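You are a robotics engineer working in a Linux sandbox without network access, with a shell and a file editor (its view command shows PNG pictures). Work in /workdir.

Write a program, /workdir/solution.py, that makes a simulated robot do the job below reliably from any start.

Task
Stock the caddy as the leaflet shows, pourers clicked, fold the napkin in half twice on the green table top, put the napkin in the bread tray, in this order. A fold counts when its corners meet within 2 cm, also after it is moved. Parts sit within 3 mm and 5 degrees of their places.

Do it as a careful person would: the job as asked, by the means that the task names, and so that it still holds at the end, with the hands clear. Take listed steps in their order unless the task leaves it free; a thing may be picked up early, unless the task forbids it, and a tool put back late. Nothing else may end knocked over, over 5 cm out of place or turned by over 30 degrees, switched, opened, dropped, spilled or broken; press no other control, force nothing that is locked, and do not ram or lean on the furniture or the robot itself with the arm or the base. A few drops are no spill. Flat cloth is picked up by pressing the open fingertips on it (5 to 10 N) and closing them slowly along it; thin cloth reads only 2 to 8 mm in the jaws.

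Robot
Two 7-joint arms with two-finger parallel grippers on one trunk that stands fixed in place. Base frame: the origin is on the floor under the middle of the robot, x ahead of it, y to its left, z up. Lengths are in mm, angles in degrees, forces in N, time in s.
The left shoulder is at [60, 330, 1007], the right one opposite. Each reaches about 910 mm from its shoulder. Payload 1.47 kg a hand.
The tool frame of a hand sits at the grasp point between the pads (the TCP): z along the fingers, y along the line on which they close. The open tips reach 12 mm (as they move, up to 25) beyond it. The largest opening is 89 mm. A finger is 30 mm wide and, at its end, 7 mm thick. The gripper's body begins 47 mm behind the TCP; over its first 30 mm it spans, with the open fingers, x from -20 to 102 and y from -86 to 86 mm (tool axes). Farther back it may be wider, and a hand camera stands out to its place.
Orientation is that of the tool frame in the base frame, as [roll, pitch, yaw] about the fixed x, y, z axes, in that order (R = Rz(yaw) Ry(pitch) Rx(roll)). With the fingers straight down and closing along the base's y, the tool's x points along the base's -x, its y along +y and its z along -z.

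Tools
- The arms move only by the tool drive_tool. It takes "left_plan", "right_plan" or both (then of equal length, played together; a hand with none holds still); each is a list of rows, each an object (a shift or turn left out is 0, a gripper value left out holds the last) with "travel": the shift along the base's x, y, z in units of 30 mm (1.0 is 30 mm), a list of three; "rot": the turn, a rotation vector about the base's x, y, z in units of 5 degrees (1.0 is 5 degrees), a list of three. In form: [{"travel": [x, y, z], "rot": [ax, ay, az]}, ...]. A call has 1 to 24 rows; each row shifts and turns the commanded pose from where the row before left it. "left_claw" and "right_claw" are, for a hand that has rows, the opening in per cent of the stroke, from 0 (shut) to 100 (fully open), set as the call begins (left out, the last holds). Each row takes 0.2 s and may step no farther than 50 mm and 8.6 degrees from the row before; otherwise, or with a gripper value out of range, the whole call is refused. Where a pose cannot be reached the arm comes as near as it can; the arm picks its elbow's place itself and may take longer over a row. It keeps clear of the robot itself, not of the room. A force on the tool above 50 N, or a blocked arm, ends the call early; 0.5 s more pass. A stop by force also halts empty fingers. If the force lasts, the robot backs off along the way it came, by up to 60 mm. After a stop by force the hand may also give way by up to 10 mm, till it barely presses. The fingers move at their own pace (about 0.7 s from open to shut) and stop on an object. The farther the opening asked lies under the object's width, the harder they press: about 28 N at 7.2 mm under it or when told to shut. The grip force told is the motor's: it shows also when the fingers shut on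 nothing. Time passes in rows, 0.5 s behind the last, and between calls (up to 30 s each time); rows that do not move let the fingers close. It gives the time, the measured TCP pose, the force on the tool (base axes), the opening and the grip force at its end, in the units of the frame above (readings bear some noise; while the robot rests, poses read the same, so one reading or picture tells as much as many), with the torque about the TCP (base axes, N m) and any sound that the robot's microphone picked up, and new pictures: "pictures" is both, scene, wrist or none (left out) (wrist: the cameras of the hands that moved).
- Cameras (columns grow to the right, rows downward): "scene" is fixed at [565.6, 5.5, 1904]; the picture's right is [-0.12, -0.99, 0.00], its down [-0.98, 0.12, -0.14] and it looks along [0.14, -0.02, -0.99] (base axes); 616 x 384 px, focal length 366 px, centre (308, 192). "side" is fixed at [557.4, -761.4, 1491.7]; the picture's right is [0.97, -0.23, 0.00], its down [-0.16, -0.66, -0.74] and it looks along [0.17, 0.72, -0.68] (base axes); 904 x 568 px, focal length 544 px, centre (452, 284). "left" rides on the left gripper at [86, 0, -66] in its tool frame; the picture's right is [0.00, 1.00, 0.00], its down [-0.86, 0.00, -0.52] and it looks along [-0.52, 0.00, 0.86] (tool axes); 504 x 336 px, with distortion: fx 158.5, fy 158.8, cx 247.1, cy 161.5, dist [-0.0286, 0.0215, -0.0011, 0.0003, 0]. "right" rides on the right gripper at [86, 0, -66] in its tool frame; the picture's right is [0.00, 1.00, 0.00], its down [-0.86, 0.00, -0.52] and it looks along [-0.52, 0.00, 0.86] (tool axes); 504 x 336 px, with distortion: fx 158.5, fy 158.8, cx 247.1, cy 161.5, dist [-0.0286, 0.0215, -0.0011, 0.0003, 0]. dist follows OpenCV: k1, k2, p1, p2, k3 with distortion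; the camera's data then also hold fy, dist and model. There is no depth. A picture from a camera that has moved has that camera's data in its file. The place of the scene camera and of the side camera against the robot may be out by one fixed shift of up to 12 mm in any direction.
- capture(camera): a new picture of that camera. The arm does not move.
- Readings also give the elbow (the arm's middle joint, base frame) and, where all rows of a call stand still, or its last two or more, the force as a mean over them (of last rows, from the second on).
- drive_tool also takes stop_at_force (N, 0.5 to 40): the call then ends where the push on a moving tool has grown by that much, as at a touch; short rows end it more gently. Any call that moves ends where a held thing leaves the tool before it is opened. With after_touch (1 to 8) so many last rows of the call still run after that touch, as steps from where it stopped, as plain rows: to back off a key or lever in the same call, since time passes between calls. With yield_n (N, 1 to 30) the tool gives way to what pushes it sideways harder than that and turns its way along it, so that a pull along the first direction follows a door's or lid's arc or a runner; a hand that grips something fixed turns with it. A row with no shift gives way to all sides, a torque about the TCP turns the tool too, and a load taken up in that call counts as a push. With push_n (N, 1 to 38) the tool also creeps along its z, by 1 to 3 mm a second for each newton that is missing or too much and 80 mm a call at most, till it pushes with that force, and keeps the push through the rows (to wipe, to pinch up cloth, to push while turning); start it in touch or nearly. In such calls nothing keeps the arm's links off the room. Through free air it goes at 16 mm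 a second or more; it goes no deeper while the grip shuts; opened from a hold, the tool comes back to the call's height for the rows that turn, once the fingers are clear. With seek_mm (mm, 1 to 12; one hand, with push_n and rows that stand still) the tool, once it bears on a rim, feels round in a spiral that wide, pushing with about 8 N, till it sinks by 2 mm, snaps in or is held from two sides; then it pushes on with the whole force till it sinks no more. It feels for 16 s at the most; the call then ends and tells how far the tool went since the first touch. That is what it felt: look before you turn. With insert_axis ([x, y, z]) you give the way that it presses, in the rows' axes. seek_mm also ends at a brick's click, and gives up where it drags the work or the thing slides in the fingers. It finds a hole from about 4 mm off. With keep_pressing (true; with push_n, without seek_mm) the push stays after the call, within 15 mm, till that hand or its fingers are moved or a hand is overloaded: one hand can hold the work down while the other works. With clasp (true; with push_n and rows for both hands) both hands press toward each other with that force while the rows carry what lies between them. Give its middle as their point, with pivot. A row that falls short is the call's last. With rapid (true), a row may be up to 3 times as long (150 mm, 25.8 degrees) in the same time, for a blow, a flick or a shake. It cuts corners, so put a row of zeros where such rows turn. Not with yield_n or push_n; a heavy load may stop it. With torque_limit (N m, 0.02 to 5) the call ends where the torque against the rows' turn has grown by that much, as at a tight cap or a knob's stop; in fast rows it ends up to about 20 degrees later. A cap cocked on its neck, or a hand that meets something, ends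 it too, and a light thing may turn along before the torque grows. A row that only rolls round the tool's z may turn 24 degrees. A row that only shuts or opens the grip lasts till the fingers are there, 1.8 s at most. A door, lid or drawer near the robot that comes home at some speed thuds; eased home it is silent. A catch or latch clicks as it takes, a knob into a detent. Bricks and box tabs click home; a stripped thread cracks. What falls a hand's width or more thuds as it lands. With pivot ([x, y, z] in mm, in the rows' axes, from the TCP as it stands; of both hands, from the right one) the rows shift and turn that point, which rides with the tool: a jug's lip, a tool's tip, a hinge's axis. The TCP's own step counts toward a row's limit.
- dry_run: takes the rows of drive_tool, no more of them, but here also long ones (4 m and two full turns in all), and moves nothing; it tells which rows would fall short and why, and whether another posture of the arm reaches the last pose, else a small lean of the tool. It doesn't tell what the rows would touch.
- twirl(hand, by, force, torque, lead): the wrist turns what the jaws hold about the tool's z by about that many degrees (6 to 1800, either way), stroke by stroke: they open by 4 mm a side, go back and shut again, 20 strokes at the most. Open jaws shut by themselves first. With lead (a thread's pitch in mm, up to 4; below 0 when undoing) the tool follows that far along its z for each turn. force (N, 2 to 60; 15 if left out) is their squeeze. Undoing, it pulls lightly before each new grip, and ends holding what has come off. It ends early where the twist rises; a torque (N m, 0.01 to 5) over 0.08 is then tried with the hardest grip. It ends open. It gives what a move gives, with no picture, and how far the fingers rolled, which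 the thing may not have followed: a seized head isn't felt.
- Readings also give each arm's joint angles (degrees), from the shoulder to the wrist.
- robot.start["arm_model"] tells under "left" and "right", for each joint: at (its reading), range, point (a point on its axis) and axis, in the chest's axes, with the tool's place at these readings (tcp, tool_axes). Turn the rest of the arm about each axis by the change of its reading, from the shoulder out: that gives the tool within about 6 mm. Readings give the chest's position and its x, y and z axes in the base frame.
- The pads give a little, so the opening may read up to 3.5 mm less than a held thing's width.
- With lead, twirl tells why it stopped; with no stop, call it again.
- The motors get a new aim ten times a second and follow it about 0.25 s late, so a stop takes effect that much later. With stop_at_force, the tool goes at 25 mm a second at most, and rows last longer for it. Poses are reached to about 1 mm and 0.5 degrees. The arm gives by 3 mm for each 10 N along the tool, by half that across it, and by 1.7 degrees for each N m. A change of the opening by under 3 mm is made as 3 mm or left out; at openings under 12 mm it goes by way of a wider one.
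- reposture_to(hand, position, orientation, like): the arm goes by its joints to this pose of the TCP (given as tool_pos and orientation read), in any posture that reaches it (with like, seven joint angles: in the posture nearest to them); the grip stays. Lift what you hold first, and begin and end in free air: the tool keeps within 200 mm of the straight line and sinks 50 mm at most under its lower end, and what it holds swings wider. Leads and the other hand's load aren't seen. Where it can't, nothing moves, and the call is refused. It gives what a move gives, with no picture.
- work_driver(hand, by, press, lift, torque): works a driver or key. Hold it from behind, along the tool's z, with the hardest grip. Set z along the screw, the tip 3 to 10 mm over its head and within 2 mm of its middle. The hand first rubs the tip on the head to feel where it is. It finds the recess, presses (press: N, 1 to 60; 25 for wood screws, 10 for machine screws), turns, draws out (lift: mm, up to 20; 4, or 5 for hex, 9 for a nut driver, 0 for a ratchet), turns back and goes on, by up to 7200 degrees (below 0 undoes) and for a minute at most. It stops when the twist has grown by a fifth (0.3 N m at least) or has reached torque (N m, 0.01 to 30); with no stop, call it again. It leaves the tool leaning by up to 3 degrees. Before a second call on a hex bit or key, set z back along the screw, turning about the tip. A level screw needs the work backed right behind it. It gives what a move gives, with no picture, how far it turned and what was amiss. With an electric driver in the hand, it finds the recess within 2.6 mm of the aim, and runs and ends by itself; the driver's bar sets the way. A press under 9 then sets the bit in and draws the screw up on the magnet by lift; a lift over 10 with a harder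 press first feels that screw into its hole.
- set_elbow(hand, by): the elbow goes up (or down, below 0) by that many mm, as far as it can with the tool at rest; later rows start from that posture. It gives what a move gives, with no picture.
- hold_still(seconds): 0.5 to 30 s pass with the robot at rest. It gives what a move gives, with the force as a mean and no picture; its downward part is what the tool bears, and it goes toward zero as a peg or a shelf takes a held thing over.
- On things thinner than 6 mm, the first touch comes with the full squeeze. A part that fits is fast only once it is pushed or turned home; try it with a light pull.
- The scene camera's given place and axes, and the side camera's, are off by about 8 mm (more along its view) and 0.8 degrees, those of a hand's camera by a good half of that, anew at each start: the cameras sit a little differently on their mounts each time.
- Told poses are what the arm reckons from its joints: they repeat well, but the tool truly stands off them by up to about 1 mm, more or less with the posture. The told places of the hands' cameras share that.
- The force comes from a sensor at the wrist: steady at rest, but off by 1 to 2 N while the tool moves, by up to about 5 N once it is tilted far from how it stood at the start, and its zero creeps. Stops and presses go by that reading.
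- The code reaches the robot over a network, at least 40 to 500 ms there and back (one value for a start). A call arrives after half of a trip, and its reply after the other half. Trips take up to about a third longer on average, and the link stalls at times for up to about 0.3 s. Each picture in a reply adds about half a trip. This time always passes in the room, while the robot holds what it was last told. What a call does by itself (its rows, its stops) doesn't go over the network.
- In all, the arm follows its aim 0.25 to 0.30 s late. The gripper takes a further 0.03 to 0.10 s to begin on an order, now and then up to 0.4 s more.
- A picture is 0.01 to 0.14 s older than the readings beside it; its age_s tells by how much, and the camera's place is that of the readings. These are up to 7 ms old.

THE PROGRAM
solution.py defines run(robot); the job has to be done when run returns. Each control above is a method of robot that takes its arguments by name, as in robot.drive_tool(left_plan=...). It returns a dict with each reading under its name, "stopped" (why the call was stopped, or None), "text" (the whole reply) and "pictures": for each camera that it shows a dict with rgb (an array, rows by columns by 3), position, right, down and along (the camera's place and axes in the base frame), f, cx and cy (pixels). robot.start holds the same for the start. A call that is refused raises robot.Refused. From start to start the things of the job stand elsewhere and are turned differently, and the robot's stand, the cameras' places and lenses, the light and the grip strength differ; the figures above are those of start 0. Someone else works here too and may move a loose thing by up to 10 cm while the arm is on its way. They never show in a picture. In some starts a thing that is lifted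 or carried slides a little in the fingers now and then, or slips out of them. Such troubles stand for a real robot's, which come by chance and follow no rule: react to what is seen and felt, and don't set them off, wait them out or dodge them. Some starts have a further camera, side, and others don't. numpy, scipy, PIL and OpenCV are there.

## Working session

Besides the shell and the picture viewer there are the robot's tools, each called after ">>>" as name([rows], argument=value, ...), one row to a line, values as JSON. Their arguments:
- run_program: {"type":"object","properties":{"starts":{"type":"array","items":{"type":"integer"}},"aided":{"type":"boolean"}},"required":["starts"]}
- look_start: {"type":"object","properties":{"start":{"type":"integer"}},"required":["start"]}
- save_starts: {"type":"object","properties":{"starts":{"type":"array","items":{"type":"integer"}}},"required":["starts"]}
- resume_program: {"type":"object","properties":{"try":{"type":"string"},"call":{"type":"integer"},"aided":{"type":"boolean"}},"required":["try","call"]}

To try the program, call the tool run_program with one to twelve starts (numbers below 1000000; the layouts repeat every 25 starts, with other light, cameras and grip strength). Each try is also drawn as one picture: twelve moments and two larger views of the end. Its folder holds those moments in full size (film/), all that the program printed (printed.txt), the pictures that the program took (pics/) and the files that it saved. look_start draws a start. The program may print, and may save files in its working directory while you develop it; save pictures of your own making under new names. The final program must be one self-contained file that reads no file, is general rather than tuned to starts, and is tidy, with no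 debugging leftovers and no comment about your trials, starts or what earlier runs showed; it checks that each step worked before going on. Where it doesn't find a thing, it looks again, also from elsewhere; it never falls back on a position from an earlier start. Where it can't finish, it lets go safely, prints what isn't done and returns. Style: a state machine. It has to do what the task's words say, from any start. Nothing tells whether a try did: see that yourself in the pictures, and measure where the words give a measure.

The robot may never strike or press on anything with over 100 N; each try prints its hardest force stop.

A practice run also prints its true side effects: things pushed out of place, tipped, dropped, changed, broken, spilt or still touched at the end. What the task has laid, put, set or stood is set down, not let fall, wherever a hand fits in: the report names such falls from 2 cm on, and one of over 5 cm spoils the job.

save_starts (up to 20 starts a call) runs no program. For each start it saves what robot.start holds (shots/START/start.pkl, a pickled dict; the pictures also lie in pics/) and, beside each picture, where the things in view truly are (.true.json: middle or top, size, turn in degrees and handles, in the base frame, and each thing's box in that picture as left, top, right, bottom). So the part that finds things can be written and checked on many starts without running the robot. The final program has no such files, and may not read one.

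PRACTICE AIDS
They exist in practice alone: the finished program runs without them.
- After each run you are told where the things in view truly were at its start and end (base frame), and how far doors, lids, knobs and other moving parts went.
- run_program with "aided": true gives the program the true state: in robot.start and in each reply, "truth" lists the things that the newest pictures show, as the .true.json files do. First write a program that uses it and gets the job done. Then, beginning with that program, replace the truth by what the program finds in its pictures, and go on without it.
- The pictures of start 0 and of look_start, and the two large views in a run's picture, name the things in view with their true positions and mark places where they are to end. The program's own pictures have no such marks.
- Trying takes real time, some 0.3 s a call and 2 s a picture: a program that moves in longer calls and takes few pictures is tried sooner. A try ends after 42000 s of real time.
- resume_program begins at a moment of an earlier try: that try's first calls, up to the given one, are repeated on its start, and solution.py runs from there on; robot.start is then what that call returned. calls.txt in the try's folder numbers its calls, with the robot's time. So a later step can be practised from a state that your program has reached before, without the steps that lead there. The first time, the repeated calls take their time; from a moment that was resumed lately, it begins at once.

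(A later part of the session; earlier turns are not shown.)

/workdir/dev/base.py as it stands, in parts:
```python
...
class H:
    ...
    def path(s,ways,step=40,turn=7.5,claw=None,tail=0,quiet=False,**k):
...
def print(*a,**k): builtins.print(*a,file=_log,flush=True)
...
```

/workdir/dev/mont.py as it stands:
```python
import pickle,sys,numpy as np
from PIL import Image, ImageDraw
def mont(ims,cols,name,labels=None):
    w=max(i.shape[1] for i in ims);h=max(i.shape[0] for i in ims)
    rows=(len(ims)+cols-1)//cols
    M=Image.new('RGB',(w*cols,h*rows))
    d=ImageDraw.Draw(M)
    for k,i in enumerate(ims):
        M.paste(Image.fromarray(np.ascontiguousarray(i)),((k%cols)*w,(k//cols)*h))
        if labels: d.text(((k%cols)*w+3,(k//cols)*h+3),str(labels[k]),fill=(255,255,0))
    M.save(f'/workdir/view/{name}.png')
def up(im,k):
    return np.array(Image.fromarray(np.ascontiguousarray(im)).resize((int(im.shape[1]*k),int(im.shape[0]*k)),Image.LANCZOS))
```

View /workdir/view/b.png

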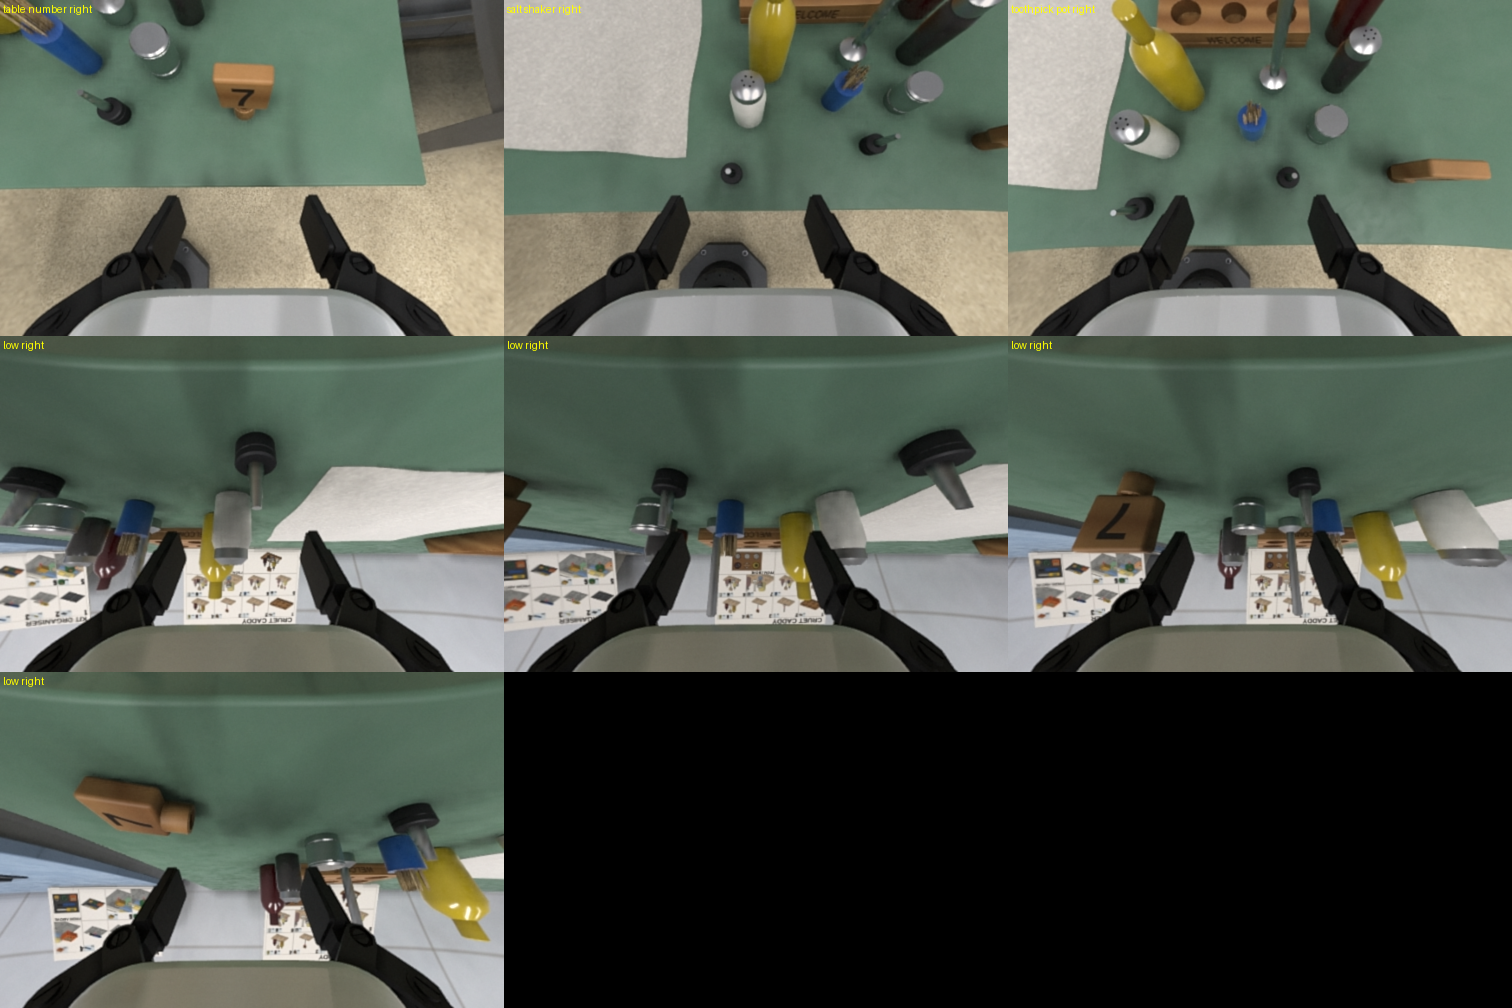

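View /workdir/view/a.png

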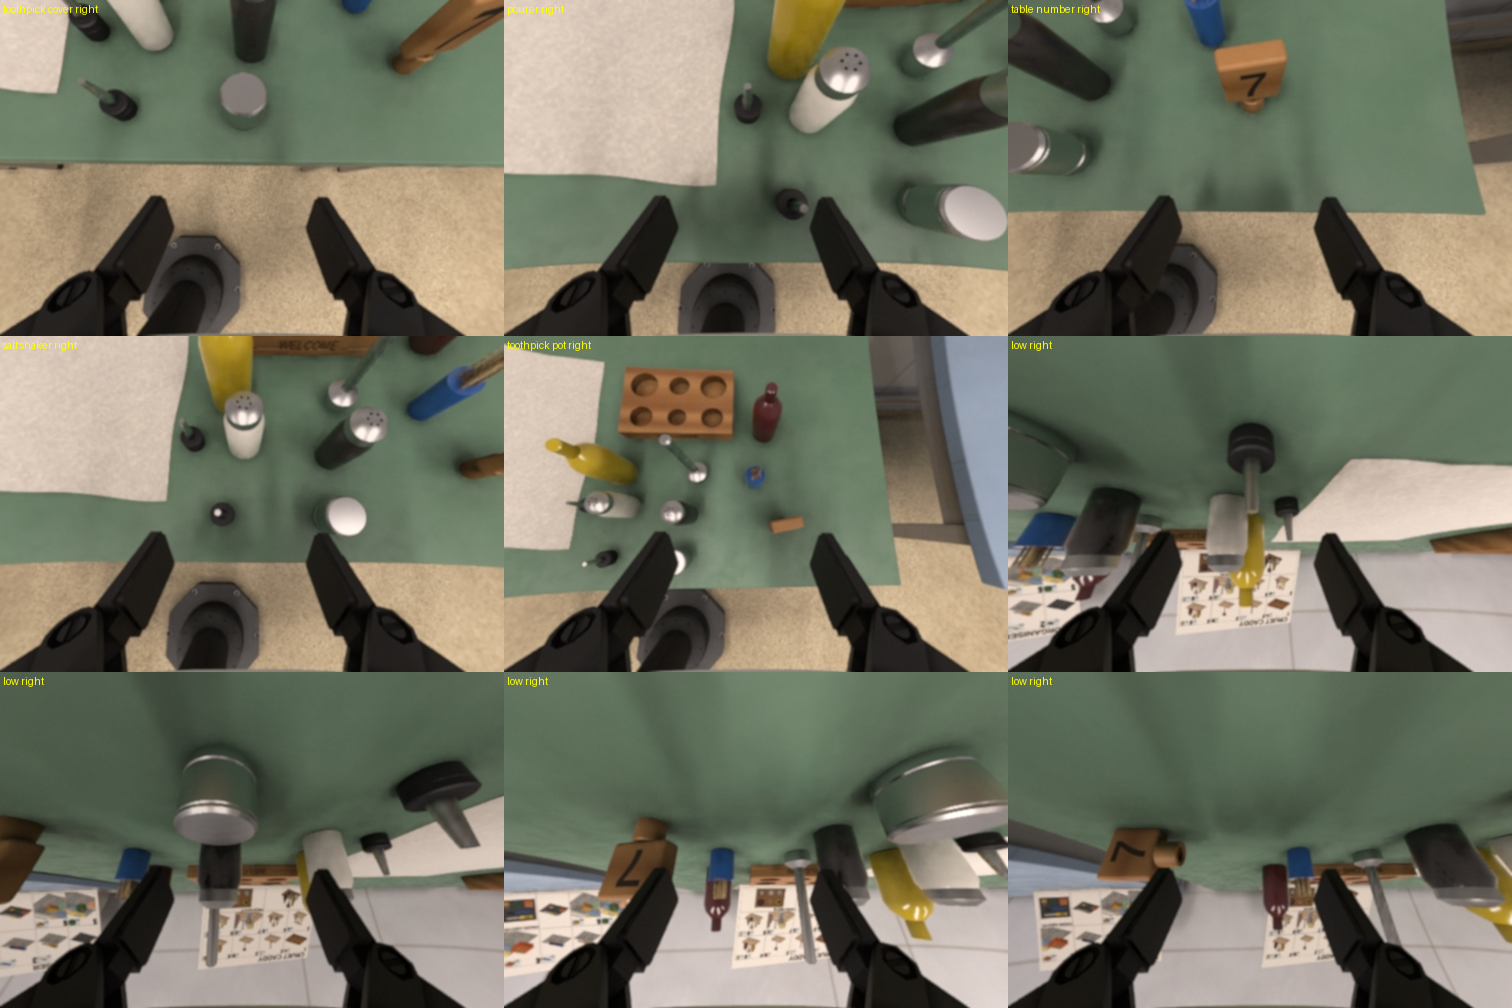

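```bash
cd /workdir; cat > /tmp/z.py <<'E'
import sys; sys.path.insert(0,'dev')
from mont import *
ims=[]
for run in ('009_start9','009_start3'):
    S=pickle.load(open(f'runs/{run}/explore.pkl','rb'))
    for i in (3,6):
        p=S[i][2]['pictures']['right']; print({k:v for k,v in p.items() if k!='rgb'})
        ims.append(up(p['rgb'][105:225,165:325],4.5))
mont(ims,2,'a')
import glob
for s in range(25):
    st=pickle.load(open(f'shots/{s}/start.pkl','rb'))
    from scipy.spatial.transform import Rotation as Rot
    o=[]
    for h in ('left','right'):
        p=st['pictures'][h]; R=Rot.from_euler('xyz',st[h+'_orientation'],degrees=True).as_matrix()
        o+=[np.round(R.T@(p['position']-st[h+'_tool_pos']),1),np.round(R.T@p['along'],3),p['rgb'].shape[:2],p['f'],p['cx'],p['cy']]
    print(s,*o,p.get('model'),p.get('dist'))
E
python3 /tmp/z.py
```

```text
{'position': array([ 801.6, -225.9, 1020.9]), 'right': array([ 1.4e-03, -1.0e+00,  6.0e-04]), 'down': array([-0.9998, -0.0014,  0.0223]), 'along': array([-2.230e-02, -6.000e-04, -9.998e-01]), 'f': 158.5, 'cx': 247.1, 'cy': 161.5, 'fy': 158.8, 'dist': array([-0.0286,  0.0215, -0.0011,  0.0003,  0.    ]), 'model': 'radial', 'age_s': 0.089}
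{'position': array([ 740.3, -225.5, 1020.7]), 'right': array([-0.0014, -1.    , -0.0028]), 'down': array([-0.9462,  0.0022, -0.3235]), 'along': array([ 0.3235,  0.0022, -0.9462]), 'f': 158.5, 'cx': 247.1, 'cy': 161.5, 'fy': 158.8, 'dist': array([-0.0286,  0.0215, -0.0011,  0.0003,  0.    ]), 'model': 'radial', 'age_s': 0.105}
{'position': array([ 800. , -226.5, 1020.8]), 'right': array([-0.002 , -1.    , -0.0026]), 'down': array([-0.9998,  0.0019,  0.0221]), 'along': array([-0.0221,  0.0027, -0.9998]), 'f': 158.5, 'cx': 247.1, 'cy': 161.5, 'fy': 158.8, 'dist': array([-0.0286,  0.0215, -0.0011,  0.0003,  0.    ]), 'model': 'radial', 'age_s': 0.036}
{'position': array([ 739.5, -225. , 1021.5]), 'right': array([-2.7e-03, -1.0e+00, -5.0e-04]), 'down': array([-0.9474,  0.0027, -0.3201]), 'along': array([ 3.201e-01, -4.000e-04, -9.474e-01]), 'f': 158.5, 'cx': 247.1, 'cy': 161.5, 'fy': 158.8, 'dist': array([-0.0286,  0.0215, -0.0011,  0.0003,  0.    ]), 'model': 'radial', 'age_s': 0.041}
0 [ 86.6   0.3 -66.2] [-0.518 -0.     0.856] (336, 504) 158.5 247.1 161.5 [ 87.1  -0.5 -66.8] [-0.518 -0.     0.856] (336, 504) 158.5 247.1 161.5 radial [-0.0286  0.0215 -0.0011  0.0003  0.    ]
1 [ 86.4  -0.7 -66.3] [-0.517  0.001  0.856] (336, 504) 158.5 247.1 161.5 [ 85.3   0.8 -66.4] [-0.517  0.001  0.856] (336, 504) 158.5 247.1 161.5 radial [-0.0286  0.0215 -0.0011  0.0003  0.    ]
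2 [ 86.8  -0.2 -66.3] [-0.517 -0.001  0.856] (336, 504) 158.5 247.1 161.5 [ 85.7  -0.6 -66.5] [-0.517 -0.001  0.856] (336, 504) 158.5 247.1 161.5 radial [-0.0286  0.0215 -0.0011  0.0003  0.    ]
3 [ 86.5   0.7 -66.3] [-0.517  0.001  0.856] (336, 504) 158.5 247.1 161.5 [ 87.5  -1.5 -66.4] [-0.517  0.001  0.856] (336, 504) 158.5 247.1 161.5 radial [-0.0286  0.0215 -0.0011  0.0003  0.    ]
4 [ 87.3   0.7 -66.4] [-0.518  0.001  0.855] (336, 504) 158.5 247.1 161.5 [ 87.6  -1.5 -66.2] [-0.517  0.001  0.856] (336, 504) 158.5 247.1 161.5 radial [-0.0286  0.0215 -0.0011  0.0003  0.    ]
5 [ 85.9  -0.3 -66.4] [-0.515  0.002  0.857] (336, 504) 158.5 247.1 161.5 [ 86.8   1.4 -66.3] [-0.516  0.001  0.857] (336, 504) 158.5 247.1 161.5 radial [-0.0286  0.0215 -0.0011  0.0003  0.    ]
6 [ 86.7   0.2 -66.2] [-0.517  0.002  0.856] (336, 504) 158.5 247.1 161.5 [ 86.1  -1.5 -66.3] [-0.516  0.001  0.857] (336, 504) 158.5 247.1 161.5 radial [-0.0286  0.0215 -0.0011  0.0003  0.    ]
7 [ 85.9  -0.1 -66.5] [-0.518  0.     0.855] (336, 504) 158.5 247.1 161.5 [ 87.    1.  -66.6] [-0.517  0.     0.856] (336, 504) 158.5 247.1 161.5 radial [-0.0286  0.0215 -0.0011  0.0003  0.    ]
8 [ 87.2  -0.  -66.5] [-0.517 -0.     0.856] (336, 504) 158.5 247.1 161.5 [ 85.3  -0.9 -66.3] [-0.518  0.001  0.856] (336, 504) 158.5 247.1 161.5 radial [-0.0286  0.0215 -0.0011  0.0003  0.    ]
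9 [ 87.3   0.1 -66.3] [-0.516  0.     0.857] (336, 504) 158.5 247.1 161.5 [ 85.9  -1.2 -66.8] [-0.516 -0.001  0.857] (336, 504) 158.5 247.1 161.5 radial [-0.0286  0.0215 -0.0011  0.0003  0.    ]
10 [ 86.7  -0.4 -66.3] [-0.516 -0.     0.857] (336, 504) 158.5 247.1 161.5 [ 85.   -0.7 -66.2] [-0.516 -0.001  0.857] (336, 504) 158.5 247.1 161.5 radial [-0.0286  0.0215 -0.0011  0.0003  0.    ]
11 [ 86.    0.7 -66.6] [-0.518  0.001  0.855] (336, 504) 158.5 247.1 161.5 [ 88.1  -0.3 -66.4] [-0.519  0.001  0.855] (336, 504) 158.5 247.1 161.5 radial [-0.0286  0.0215 -0.0011  0.0003  0.    ]
12 [ 86.6   0.4 -66.6] [-0.519 -0.001  0.855] (336, 504) 158.5 247.1 161.5 [ 87.5  -0.5 -66.4] [-0.518 -0.     0.856] (336, 504) 158.5 247.1 161.5 radial [-0.0286  0.0215 -0.0011  0.0003  0.    ]
13 [ 87.1   0.4 -66.3] [-0.517  0.002  0.856] (336, 504) 158.5 247.1 161.5 [ 86.2  -1.7 -66.9] [-0.516  0.003  0.857] (336, 504) 158.5 247.1 161.5 radial [-0.0286  0.0215 -0.0011  0.0003  0.    ]
14 [ 86.5   0.8 -66.4] [-0.517  0.001  0.856] (336, 504) 158.5 247.1 161.5 [ 87.   -1.2 -66.5] [-0.516  0.001  0.857] (336, 504) 158.5 247.1 161.5 radial [-0.0286  0.0215 -0.0011  0.0003  0.    ]
15 [ 85.8  -0.6 -66.5] [-0.518 -0.     0.856] (336, 504) 158.5 247.1 161.5 [ 86.    0.9 -66.3] [-0.517  0.001  0.856] (336, 504) 158.5 247.1 161.5 radial [-0.0286  0.0215 -0.0011  0.0003  0.    ]
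16 [ 86.4  -0.7 -66.6] [-0.518 -0.001  0.855] (336, 504) 158.5 247.1 161.5 [ 85.3   0.7 -66.5] [-0.518 -0.001  0.855] (336, 504) 158.5 247.1 161.5 radial [-0.0286  0.0215 -0.0011  0.0003  0.    ]
17 [ 85.6  -0.1 -66.3] [-0.518  0.001  0.855] (336, 504) 158.5 247.1 161.5 [ 86.8   1.1 -66.5] [-0.517  0.001  0.856] (336, 504) 158.5 247.1 161.5 radial [-0.0286  0.0215 -0.0011  0.0003  0.    ]
18 [ 87.1   0.8 -66.7] [-0.516  0.     0.856] (336, 504) 158.5 247.1 161.5 [ 87.   -1.5 -66.7] [-0.517  0.     0.856] (336, 504) 158.5 247.1 161.5 radial [-0.0286  0.0215 -0.0011  0.0003  0.    ]
19 [ 86.4   0.5 -66.6] [-0.516 -0.001  0.857] (336, 504) 158.5 247.1 161.5 [ 87.8  -0.1 -66.3] [-0.516 -0.001  0.856] (336, 504) 158.5 247.1 161.5 radial [-0.0286  0.0215 -0.0011  0.0003  0.    ]
20 [ 87.4   0.3 -66.3] [-0.517  0.001  0.856] (336, 504) 158.5 247.1 161.5 [ 87.1  -1.1 -66.4] [-0.516  0.001  0.856] (336, 504) 158.5 247.1 161.5 radial [-0.0286  0.0215 -0.0011  0.0003  0.    ]
21 [ 86.9   0.1 -66.1] [-0.517  0.001  0.856] (336, 504) 158.5 247.1 161.5 [ 85.9  -1.  -66.4] [-0.517  0.002  0.856] (336, 504) 158.5 247.1 161.5 radial [-0.0286  0.0215 -0.0011  0.0003  0.    ]
22 [ 85.7  -0.5 -66.5] [-0.517  0.001  0.856] (336, 504) 158.5 247.1 161.5 [ 86.8   1.4 -66.1] [-0.517  0.001  0.856] (336, 504) 158.5 247.1 161.5 radial [-0.0286  0.0215 -0.0011  0.0003  0.    ]
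23 [ 85.7   0.2 -66.6] [-0.518  0.001  0.856] (336, 504) 158.5 247.1 161.5 [ 87.3   0.5 -66.1] [-0.519  0.     0.855] (336, 504) 158.5 247.1 161.5 radial [-0.0286  0.0215 -0.0011  0.0003  0.    ]
24 [ 87.    0.  -66.7] [-0.516  0.002  0.856] (336, 504) 158.5 247.1 161.5 [ 85.5  -0.9 -66.4] [-0.517  0.002  0.856] (336, 504) 158.5 247.1 161.5 radial [-0.0286  0.0215 -0.0011  0.0003  0.    ]
```

View /workdir/view/a.png

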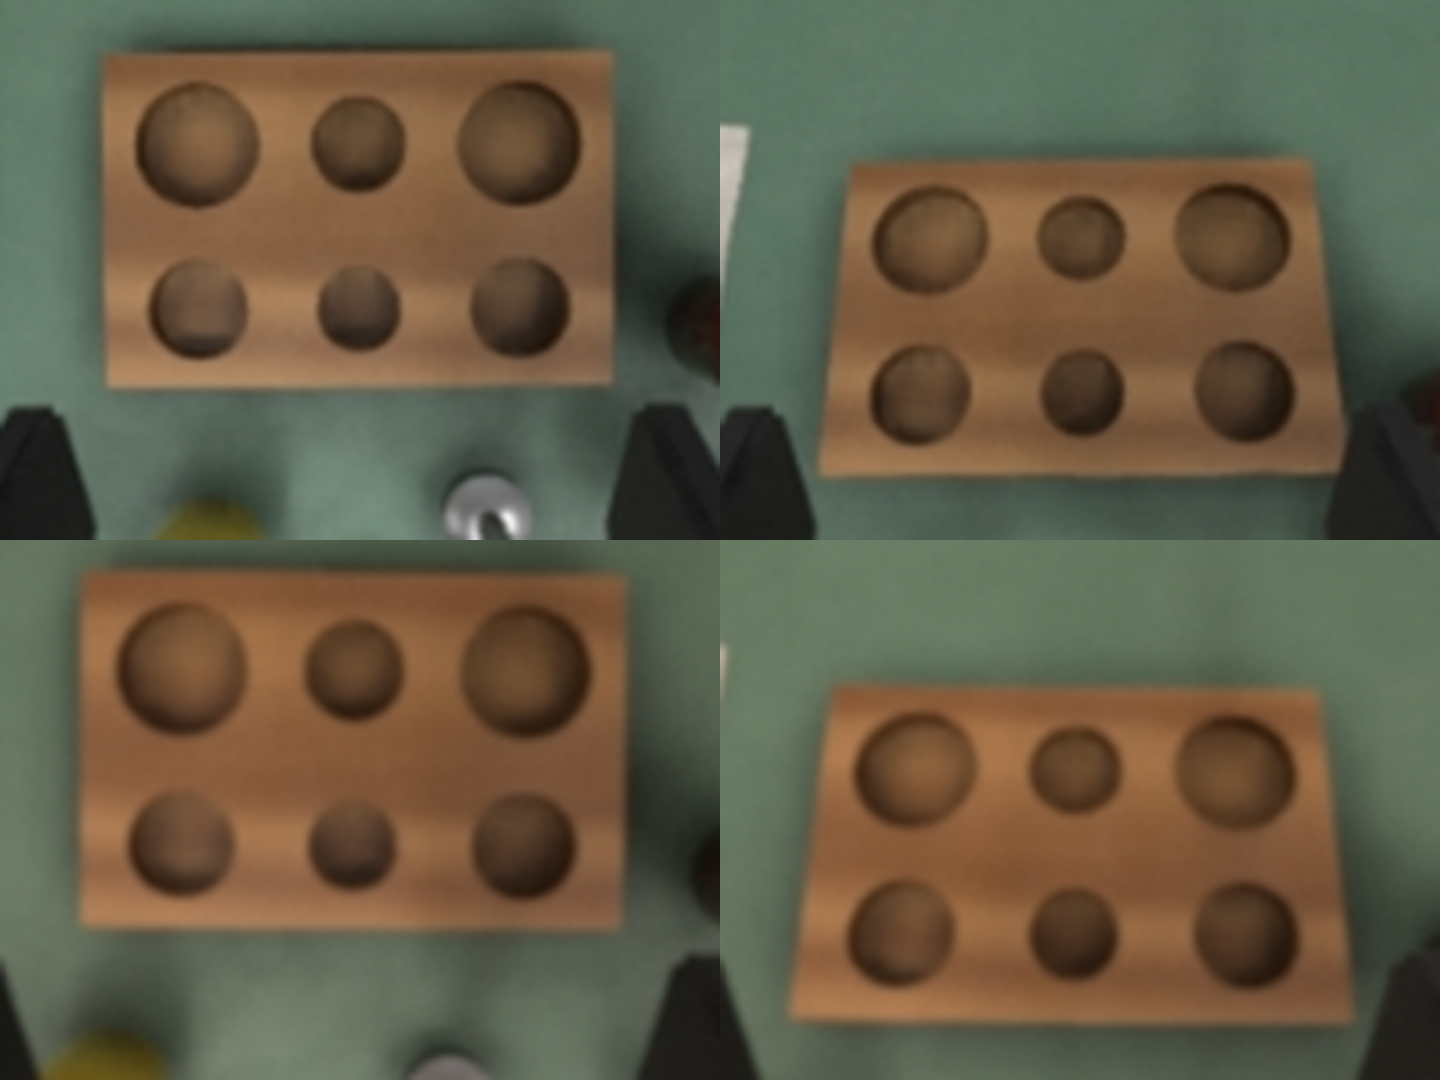

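```bash
mkdir -p /workdir/dev; cd /workdir; cat > dev/v0.py <<'E'
import numpy as np, cv2, pickle
from scipy.spatial.transform import Rotation as Rot
from scipy.optimize import least_squares
class View:
    def __init__(s,pic,fix=None):
        s.pic=pic; s.rgb=np.asarray(pic['rgb'],np.float32)
        U,_,Vt=np.linalg.svd(np.column_stack([pic['right'],pic['down'],pic['along']])); s.R0=U@Vt
        s.p0=np.array(pic['position'],float); s.f=np.array([pic['f'],pic.get('fy',pic['f'])]); s.c=np.array([pic['cx'],pic['cy']])
        s.d=np.array(pic.get('dist',np.zeros(5))); s.fix=np.zeros(9) if fix is None else fix
    def pose(s,fix=None):
        fix=s.fix if fix is None else fix
        return s.p0+s.R0@fix[:3], s.R0@Rot.from_rotvec(fix[3:6],degrees=True).as_matrix()
    def project(s,P,fix=None):
        fix=s.fix if fix is None else fix
        p,R=s.pose(fix); Q=(np.asarray(P,float)-p)@R; x=Q[...,0]/Q[...,2]; y=Q[...,1]/Q[...,2]; r=x*x+y*y
        k1,k2,p1,p2,k3=s.d; g=1+r*(k1+r*(k2+r*k3))
        return np.stack([x*g+2*p1*x*y+p2*(r+2*x*x),y*g+p1*(r+2*y*y)+2*p2*x*y],-1)*s.f*(1+fix[6]/100)+s.c+fix[7:9]
def sample(img,uv):
    return cv2.remap(img,uv[...,0].astype(np.float32),uv[...,1].astype(np.float32),cv2.INTER_CUBIC,borderMode=cv2.BORDER_REPLICATE)
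def edges(img,uv,n,reach,sign=1):
    t=np.arange(-reach-1,reach+1.01,.25); tan=n[:,::-1]*[1,-1]
    prof=sum(sample(img,uv[:,None]+t[:,None]*n[:,None]+k*tan[:,None]) for k in(-1,0,1))/3
    g=sign*(prof[:,6:]-prof[:,:-6]); t=t[3:-3]
    i=np.clip(g.argmax(1),1,len(t)-2); a=np.arange(len(g)); y0,y1,y2=g[a,i-1],g[a,i],g[a,i+1]
    ok=(y1>=y0)&(y1>=y2)
    return t[i]+.125*np.clip((y0-y2)/np.minimum(y0-2*y1+y2,-1e-9),-2,2), y1*ok
E
cat > /tmp/cal.py <<'E'
import sys; sys.path.insert(0,'dev')
from v0 import *; from mont import *
np.set_printoptions(precision=2,suppress=True,linewidth=150)
a=np.linspace(0,2*np.pi,36,endpoint=False); C=np.c_[np.cos(a),np.sin(a),0*a]
def curves(g):
    # g: x,y,yaw,z, dxb,dxf,dy, 4 radii, L, W
    P=[];N=[]
    for x,y,r in [(g[4],g[6],g[7]),(g[4],0,g[8]),(g[4],-g[6],g[7]),(-g[5],g[6],g[9]),(-g[5],0,g[10]),(-g[5],-g[6],g[9])]:
        P.append([x,y,0]+r*C);N.append(C)
    s=np.linspace(-.9,.9,24)[:,None]
    for k in(1,-1):
        P.append([k*g[12]/2,0,0]+s*[0,g[11]/2,0]);N.append(np.tile([k,0,0],(24,1)))
        P.append([0,k*g[11]/2,0]+s*[g[12]/2,0,0]);N.append(np.tile([0,k,0],(24,1)))
    R=Rot.from_euler('z',g[2],degrees=True).as_matrix()
    return np.vstack(P)@R.T+[g[0],g[1],g[3]],np.vstack(N)@R.T
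ims=[]
for run in ('009_start9','009_start3'):
  S=pickle.load(open(f'runs/{run}/explore.pkl','rb'))
  V=[View(s[2]['pictures']['right']) for s in S[:7]]
  for free in ([0,1,2,3,4,5]+list(range(9,12))+list(range(13,22)),[0,1,2,3,4,5,6]+list(range(9,12))+list(range(13,22)),list(range(0,12))+list(range(13,22)),[0,1,2,3,4,5,6]+list(range(9,22))):
    x=np.r_[np.zeros(9),810,-225,0,762,30,30,60,23.5,18,18.7,16,190,124]
    for it,reach in enumerate((8,8,6,4,2,2,1.5,1.5)):
        P,N=curves(x[9:]); obs=[]
        for v in V:
            uv=v.project(P,x[:9]); T=np.cross([0,0,1],N); t=v.project(P+T*.1,x[:9])-uv; n=t[:,::-1]*[1,-1]; n/=np.linalg.norm(n,axis=1)[:,None]
            n*=np.sign(((v.project(P+N*.1,x[:9])-uv)*n).sum(1))[:,None]
            R_,G_,B_=cv2.split(v.rgb)
            d1,s1=edges(R_,uv,n,reach); d2,s2=edges(G_-R_,uv,n,reach)
            well=np.arange(len(P))<216
            d=np.where(well,d1,d2); s=np.where(well,s1,s2)
            hidden=(~well)&(((v.pose(x[:9])[0]-P)*N).sum(1)>0)
            w=(s>5)&~hidden&(sample(R_,(uv+3*n*np.where(well,1,-1)[:,None])[None])[0]>70)&((it>2)|~well)
            obs.append((uv+d[:,None]*n,n,w))
        def res(y):
            z=x.copy(); z[fr]=y; P,_=curves(z[9:])
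            return np.concatenate([((v.project(P,z[:9])-q)*n).sum(1)[w] for v,(q,n,w) in zip(V,obs)])
        fr=free if it>3 else [0,1,2,3,4,5]
        r=least_squares(res,x[fr],loss='cauchy',f_scale=max(.2,reach/6)); x[fr]=r.x
    print(run,x[:9],x[9:],np.median(abs(r.fun)),len(r.fun))
  for v in V[3:6]:
    im=up(v.pic['rgb'][60:260,120:380],2)
    for u in v.project(curves(x[9:])[0],x[:9]): cv2.circle(im,tuple(np.round((u-[120,60]+.5)*2-.5).astype(int)),0,(0,255,255))
    ims.append(im)
mont(ims,3,'a')
E
python3 /tmp/cal.py
```

```text
009_start9 [ 4.12 -2.   -7.61  0.02  0.08  0.42  0.    0.    0.  ] [ 811.3  -225.69   -0.    762.     28.13   33.01   60.2    23.26   17.69   18.77   15.75  191.32  125.15] 0.12723346254091777 2023
009_start9 [ 4.13 -1.99 -7.65  0.02  0.08  0.42  0.01  0.    0.  ] [ 811.31 -225.69   -0.    762.     28.12   33.02   60.2    23.26   17.69   18.77   15.75  191.32  125.14] 0.12675886308912987 2023
009_start9 [ 2.55 -2.94 -6.53  0.23 -0.02  0.34 -0.21 -1.16 -1.23] [ 811.17 -225.6     0.07  762.     28.02   33.12   60.13   23.26   17.66   18.74   15.72  191.08  124.99] 0.09403950885632263 2023
009_start9 [ 4.09 -2.04 -6.8   0.03  0.09  0.42  0.31  0.    0.  ] [ 811.47 -225.68    0.    759.87   28.2    33.03   60.28   23.29   17.71   18.8    15.8   191.55  125.49] 0.11487951618513718 2024
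009_start3 [ 3.37  2.43  9.94  0.24  0.77 -0.55  0.    0.    0.  ] [ 808.52 -226.13   -0.05  762.     27.99   32.84   59.84   23.02   17.36   18.49   15.45  190.61  124.78] 0.10620175309466144 2044
009_start3 [ 3.39  2.6   9.16  0.27  0.76 -0.56  0.3   0.    0.  ] [ 808.54 -226.13   -0.05  762.     27.99   32.86   59.84   23.02   17.36   18.49   15.45  190.59  124.81] 0.10613620038452068 2044
009_start3 [ 2.76  2.35  9.83  0.27  0.71 -0.6   0.08 -0.51 -0.16] [ 808.53 -226.09   -0.02  762.     27.95   32.87   59.83   23.02   17.35   18.48   15.44  190.58  124.73] 0.10114366965533765 2044
009_start3 [ 3.35  2.51  9.77  0.27  0.77 -0.55  0.36  0.    0.  ] [ 808.62 -226.14   -0.05  761.     28.04   32.84   59.88   23.04   17.37   18.51   15.46  190.76  124.92] 0.09870407788655591 2044
```

View /workdir/view/a.png

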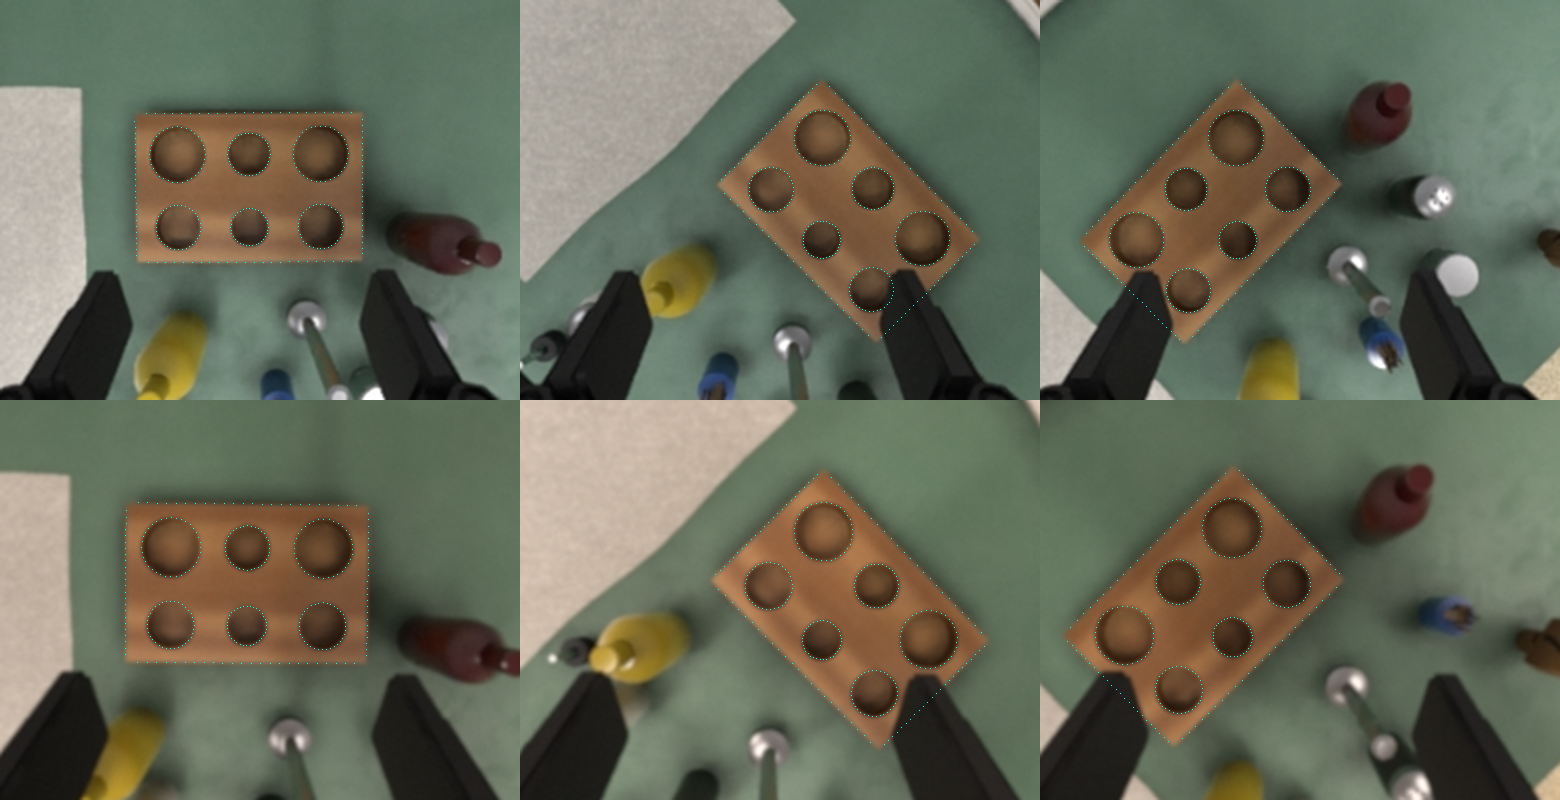

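```bash
cd /workdir; cat > /tmp/prof.py <<'E'
import sys; sys.path.insert(0,'dev')
from v0 import *; from mont import *
FIX={'009_start9':np.array([4.12,-2,-7.61,.02,.08,.42,0,0,0]),'009_start3':np.array([3.37,2.43,9.94,.24,.77,-.55,0,0,0])}
ims=[];lab=[]
def crop(run,i,name,k=0,H=130,s=4):
    S=pickle.load(open(f'runs/{run}/explore.pkl','rb'))
    t=[t for t in S[0][2]['truth'] if t['name']==name][k]; v=View(S[i][2]['pictures']['right'],FIX[run])
    c=np.array([*t['centre'][:2],740.]); p=v.pose()[0]; d=c-p; el=np.degrees(np.arctan2(p[2]-760,np.hypot(*d[:2]))); d[2]=0; d/=np.linalg.norm(d); r=np.cross(d,[0,0,1])
    X,Z=np.meshgrid(np.arange(-35,35,1/s),np.arange(H,-15,-1/s))
    im=sample(v.rgb,v.project(c+X[...,None]*r+Z[...,None]*[0,0,1.])); im=(np.clip(im/255,0,1)**.7*255).astype(np.uint8)
    for z in range(0,H,10):
        im[int((H-z)*s),::6]=(255,0,0)
    for x in range(-30,31,10): im[::6,(x+35)*s]=(255,0,0)
    ims.append(im); lab.append(f'{name} el{el:.0f} d{np.linalg.norm(c-p):.0f}')
crop('009_start9',12,'pourer',0);crop('009_start9',14,'pourer',1);crop('009_start9',14,'table number');crop('009_start9',13,'toothpick pot');crop('009_start9',14,'number stand');crop('009_start9',14,'oil bottle')
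crop('009_start3',12,'pourer',0);crop('009_start3',13,'toothpick cover');crop('009_start9',13,'salt shaker');crop('009_start3',15,'toothpick pot');crop('009_start3',14,'number stand');crop('009_start3',15,'vinegar bottle')
mont(ims,6,'a',lab)
E
python3 /tmp/prof.py
```

```text
(no output)
```

View /workdir/view/a.png

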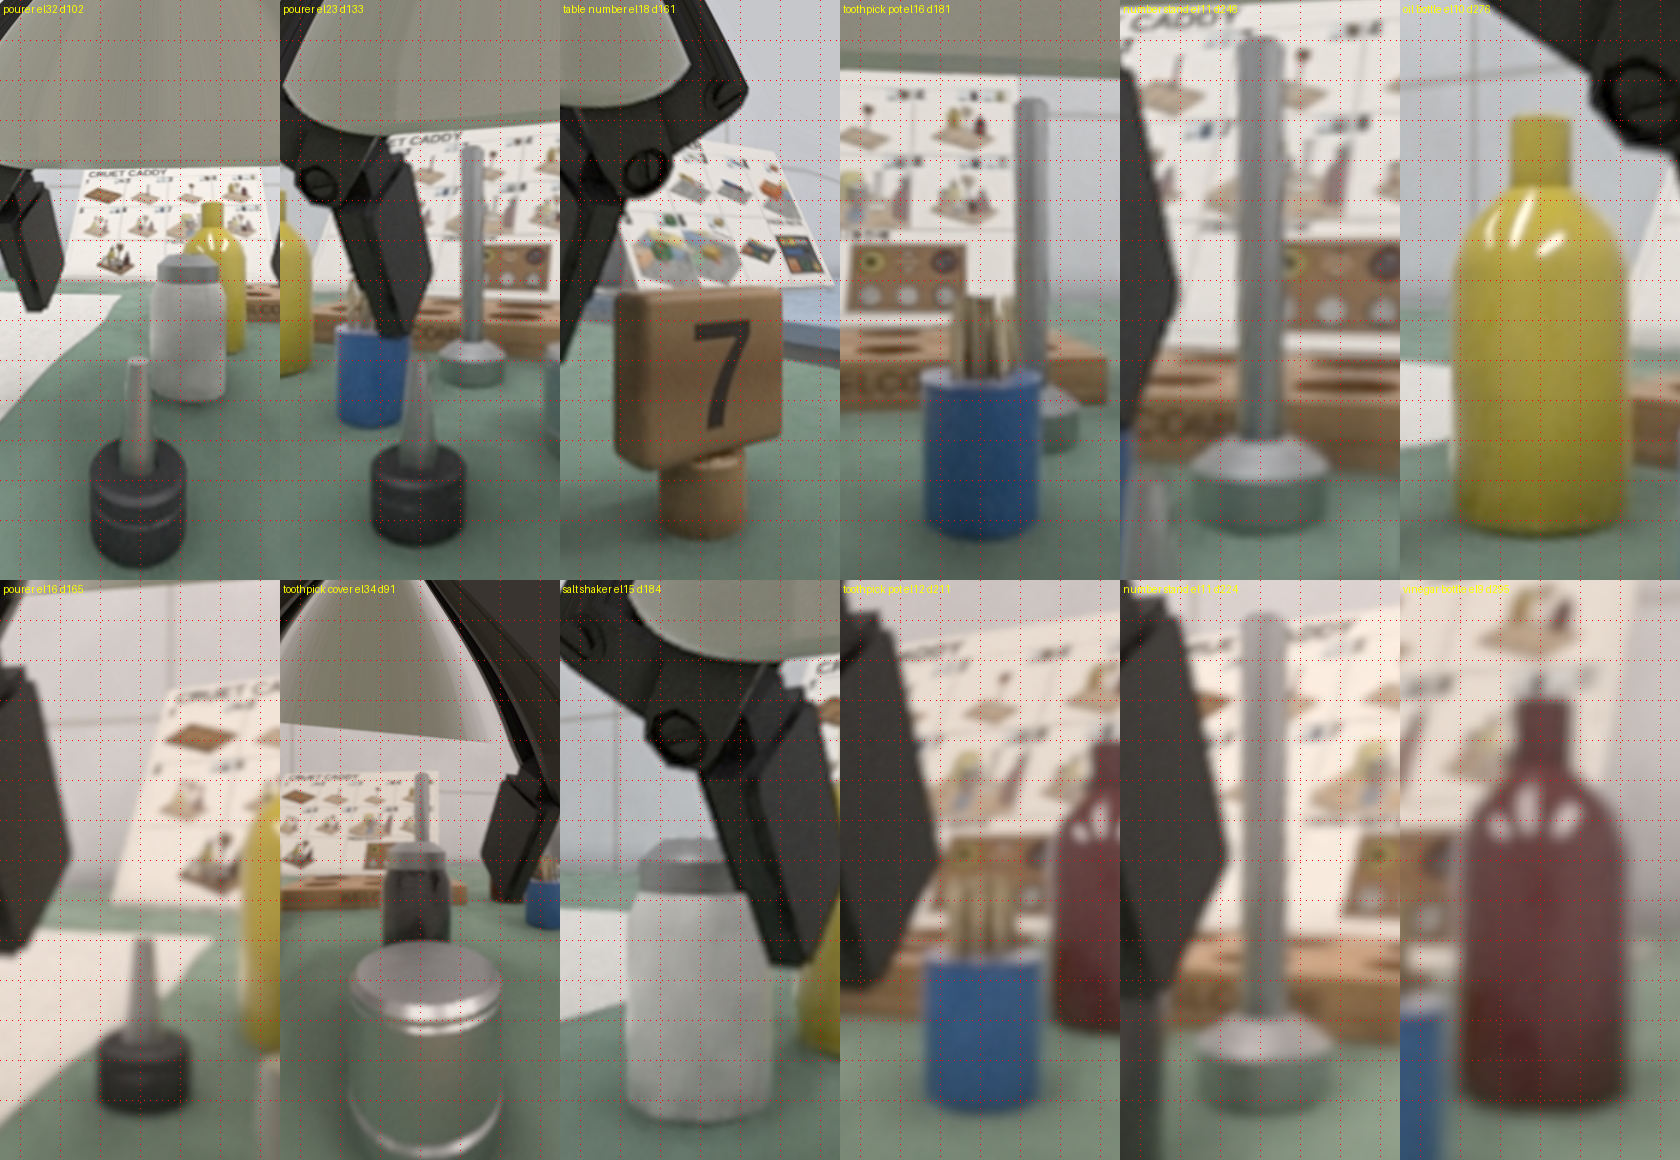

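```bash
cd /workdir
python3 - <<'E'
import pickle
S=pickle.load(open('/workdir/runs/004_start0/explore.pkl','rb'))
for i,s in enumerate(S): print(i,s[0],s[1],[k for k in s[2] if 'tool_pos' in k], s[2]['pictures'][s[1]]['position'])
E
cat runs/004_start0/solution.py | tail -32
```

```text
0 leaf0 right [] [ 673. -231. 1024.]
1 leaf1 right [] [ 771.2 -230.7  973.6]
2 leaf1 side [] [ 557.4 -761.4 1491.7]
3 flip side [] [ 557.4 -761.4 1491.7]
4 top0 right [] [ 640.9 -250.7 1051.5]
5 top0 side [] [ 557.4 -761.4 1491.7]
6 top1 right [] [ 810.9 -226.3 1001. ]
7 top2 right [] [ 831.4 -225.7  930.3]
8 top2 side [] [ 557.4 -761.4 1491.7]
9 top3 right [] [ 680.1 -399.9 1001.2]
10 top4 right [] [ 601.8 -171.3  981.6]
11 hand0 left [] [ 462.8   96.6 1019.1]
12 hand1 left [] [ 462.7   96.3 1018.6]
13 hand2 left [] [ 462.8   96.4 1018.6]
14 hand3 left [] [ 462.8   96.4 1018.6]
15 hand3 right [] [ 499.3 -163.7 1116.6]
        p1,R1=s.pose(h)
        print(h,'t',s.last['t'],'err',np.round(p1-p,1),round(np.degrees(Rot.from_matrix(R1@R.T).magnitude()),2),s.last[h+'_joint angles'],s.last[h+'_ft_force'],s.last[h+'_finger_gap'])
        return s.last
def run(robot):
    h=H(robot); shots=[]
    def snap(c,tag):
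        r=robot.capture(camera=c); 
        shots.append((tag,c,r)); 
    r=h.go('right',[500,-250,1050],grip_frame(0,0)); print(r['text'])
    print(robot.dry_run(right_plan=h.rows('right',[838,-225,850],grip_frame(0,0),4000,700))['text'])
    print(robot.dry_run(right_plan=h.rows('right',[838,-225,850],grip_frame(0,25),4000,700))['text'])
    # leaflet
    h.go('right',[780,-230,1000],grip_frame(0,25)); snap('right','leaf0')
    h.go('right',[880,-230,990],grip_frame(0,45)); snap('right','leaf1'); snap('side','leaf1')
    h.go('right',[600,-250,1000],grip_frame(0,0))
    for a in (-90,-180):
        h.go('right',[600,-250,1000],grip_frame(a,0))
    snap('side','flip')
    h.go('right',[600,-250,950],grip_frame(0,30,True)); snap('right','top0'); snap('side','top0')
    h.go('right',[770,-225,900],grip_frame(0,30,True)); snap('right','top1')
    h.go('right',[790,-225,830],grip_frame(0,30,True)); snap('right','top2'); snap('side','top2')
    h.go('right',[790,-225,950],grip_frame(0,30,True))
    h.go('right',[640,-400,900],grip_frame(0,30,True)); snap('right','top3')
    h.go('right',[560,-170,880],grip_frame(0,30,True)); snap('right','top4')
    h.go('right',[500,-250,1050],grip_frame(0,0,True))
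    # left camera looks at the right hand
    h.go("left",[500,-40,1030],grip_frame(-90,55)); snap('left','hand0')
    h.go('right',[500,-250,1050],grip_frame(-90,0)); snap('left','hand1')
    h.go('right',[500,-250,1050],grip_frame(-90,0),claw=50); snap('left','hand2')
    r=h.go('right',[500,-250,1050],grip_frame(-90,0),claw=0); snap('left','hand3');snap('right','hand3')
    print(shots[-1][2]['text'])
    pickle.dump(shots,open('explore.pkl','wb'))
```

```bash
cd /workdir; cat > /tmp/hand.py <<'E'
import sys; sys.path.insert(0,'dev')
from v0 import *; from mont import *
import itertools
S=pickle.load(open('runs/004_start0/explore.pkl','rb'))
def gf(h,t,flip=False):
    R=np.diag([1.,-1.,-1.]) if flip else np.diag([-1.,1.,-1.])
    return Rot.from_euler('z',h,degrees=True).as_matrix()@Rot.from_euler('y',-t,degrees=True).as_matrix()@R
def boxes(g):
    tip=24.5-55*(1-np.sqrt(1-((g/2-9)/55)**2)); i=g/2; B=[]
    for lo,hi,z0,z1 in [(i,i+7,tip-12,tip),(i,i+11,tip-38,tip-12),(i,i+19,tip-47,tip-38),(i,i+34,tip-61,tip-47),(0,max(i+41,52),-100,tip-61)]:
        B+=[(-15,15,lo,hi,z0,z1),(-15,15,-hi,-lo,z0,z1)]
    B+=[(-22,22,-45,45,-75,-47),(-38,38,-52,52,-210,-75),(-62,-38,-30,30,-145,-95),(60,104,-22,22,-100,-47),(20,80,-12,12,-150,-75)]
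    return B
ims=[]
for i,p,R,g in [(11,[500,-250,1050],gf(0,0,True),89),(12,[500,-250,1050],gf(-90,0),89),(13,[500,-250,1050],gf(-90,0),44),(3,[600,-250,1000],gf(-180,0),89),(5,[600,-250,950],gf(0,30,True),89),(8,[790,-225,830],gf(0,30,True),89)]:
    v=View(S[i][2]['pictures'][S[i][1]]); c=v.project(np.array(p)+R@[20,0,-70]); k=2.2 if i>10 else 2.6
    M=np.array([[k,0,280-k*c[0]],[0,k,280-k*c[1]]]); im=cv2.warpAffine(v.pic['rgb'],M,(560,560),flags=cv2.INTER_CUBIC); im=((im/255)**.7*255).astype(np.uint8)
    for b in boxes(g):
        C=np.array(list(itertools.product(b[:2],b[2:4],b[4:]))); u=v.project(C@R.T+p)@M[:,:2].T+M[:,2]
        cv2.polylines(im,[cv2.convexHull(u.astype(np.int32))],True,(255,255,0),1)
    ims.append(im)
mont(ims,3,'a')
E
python3 /tmp/hand.py
```

```text
(no output)
```

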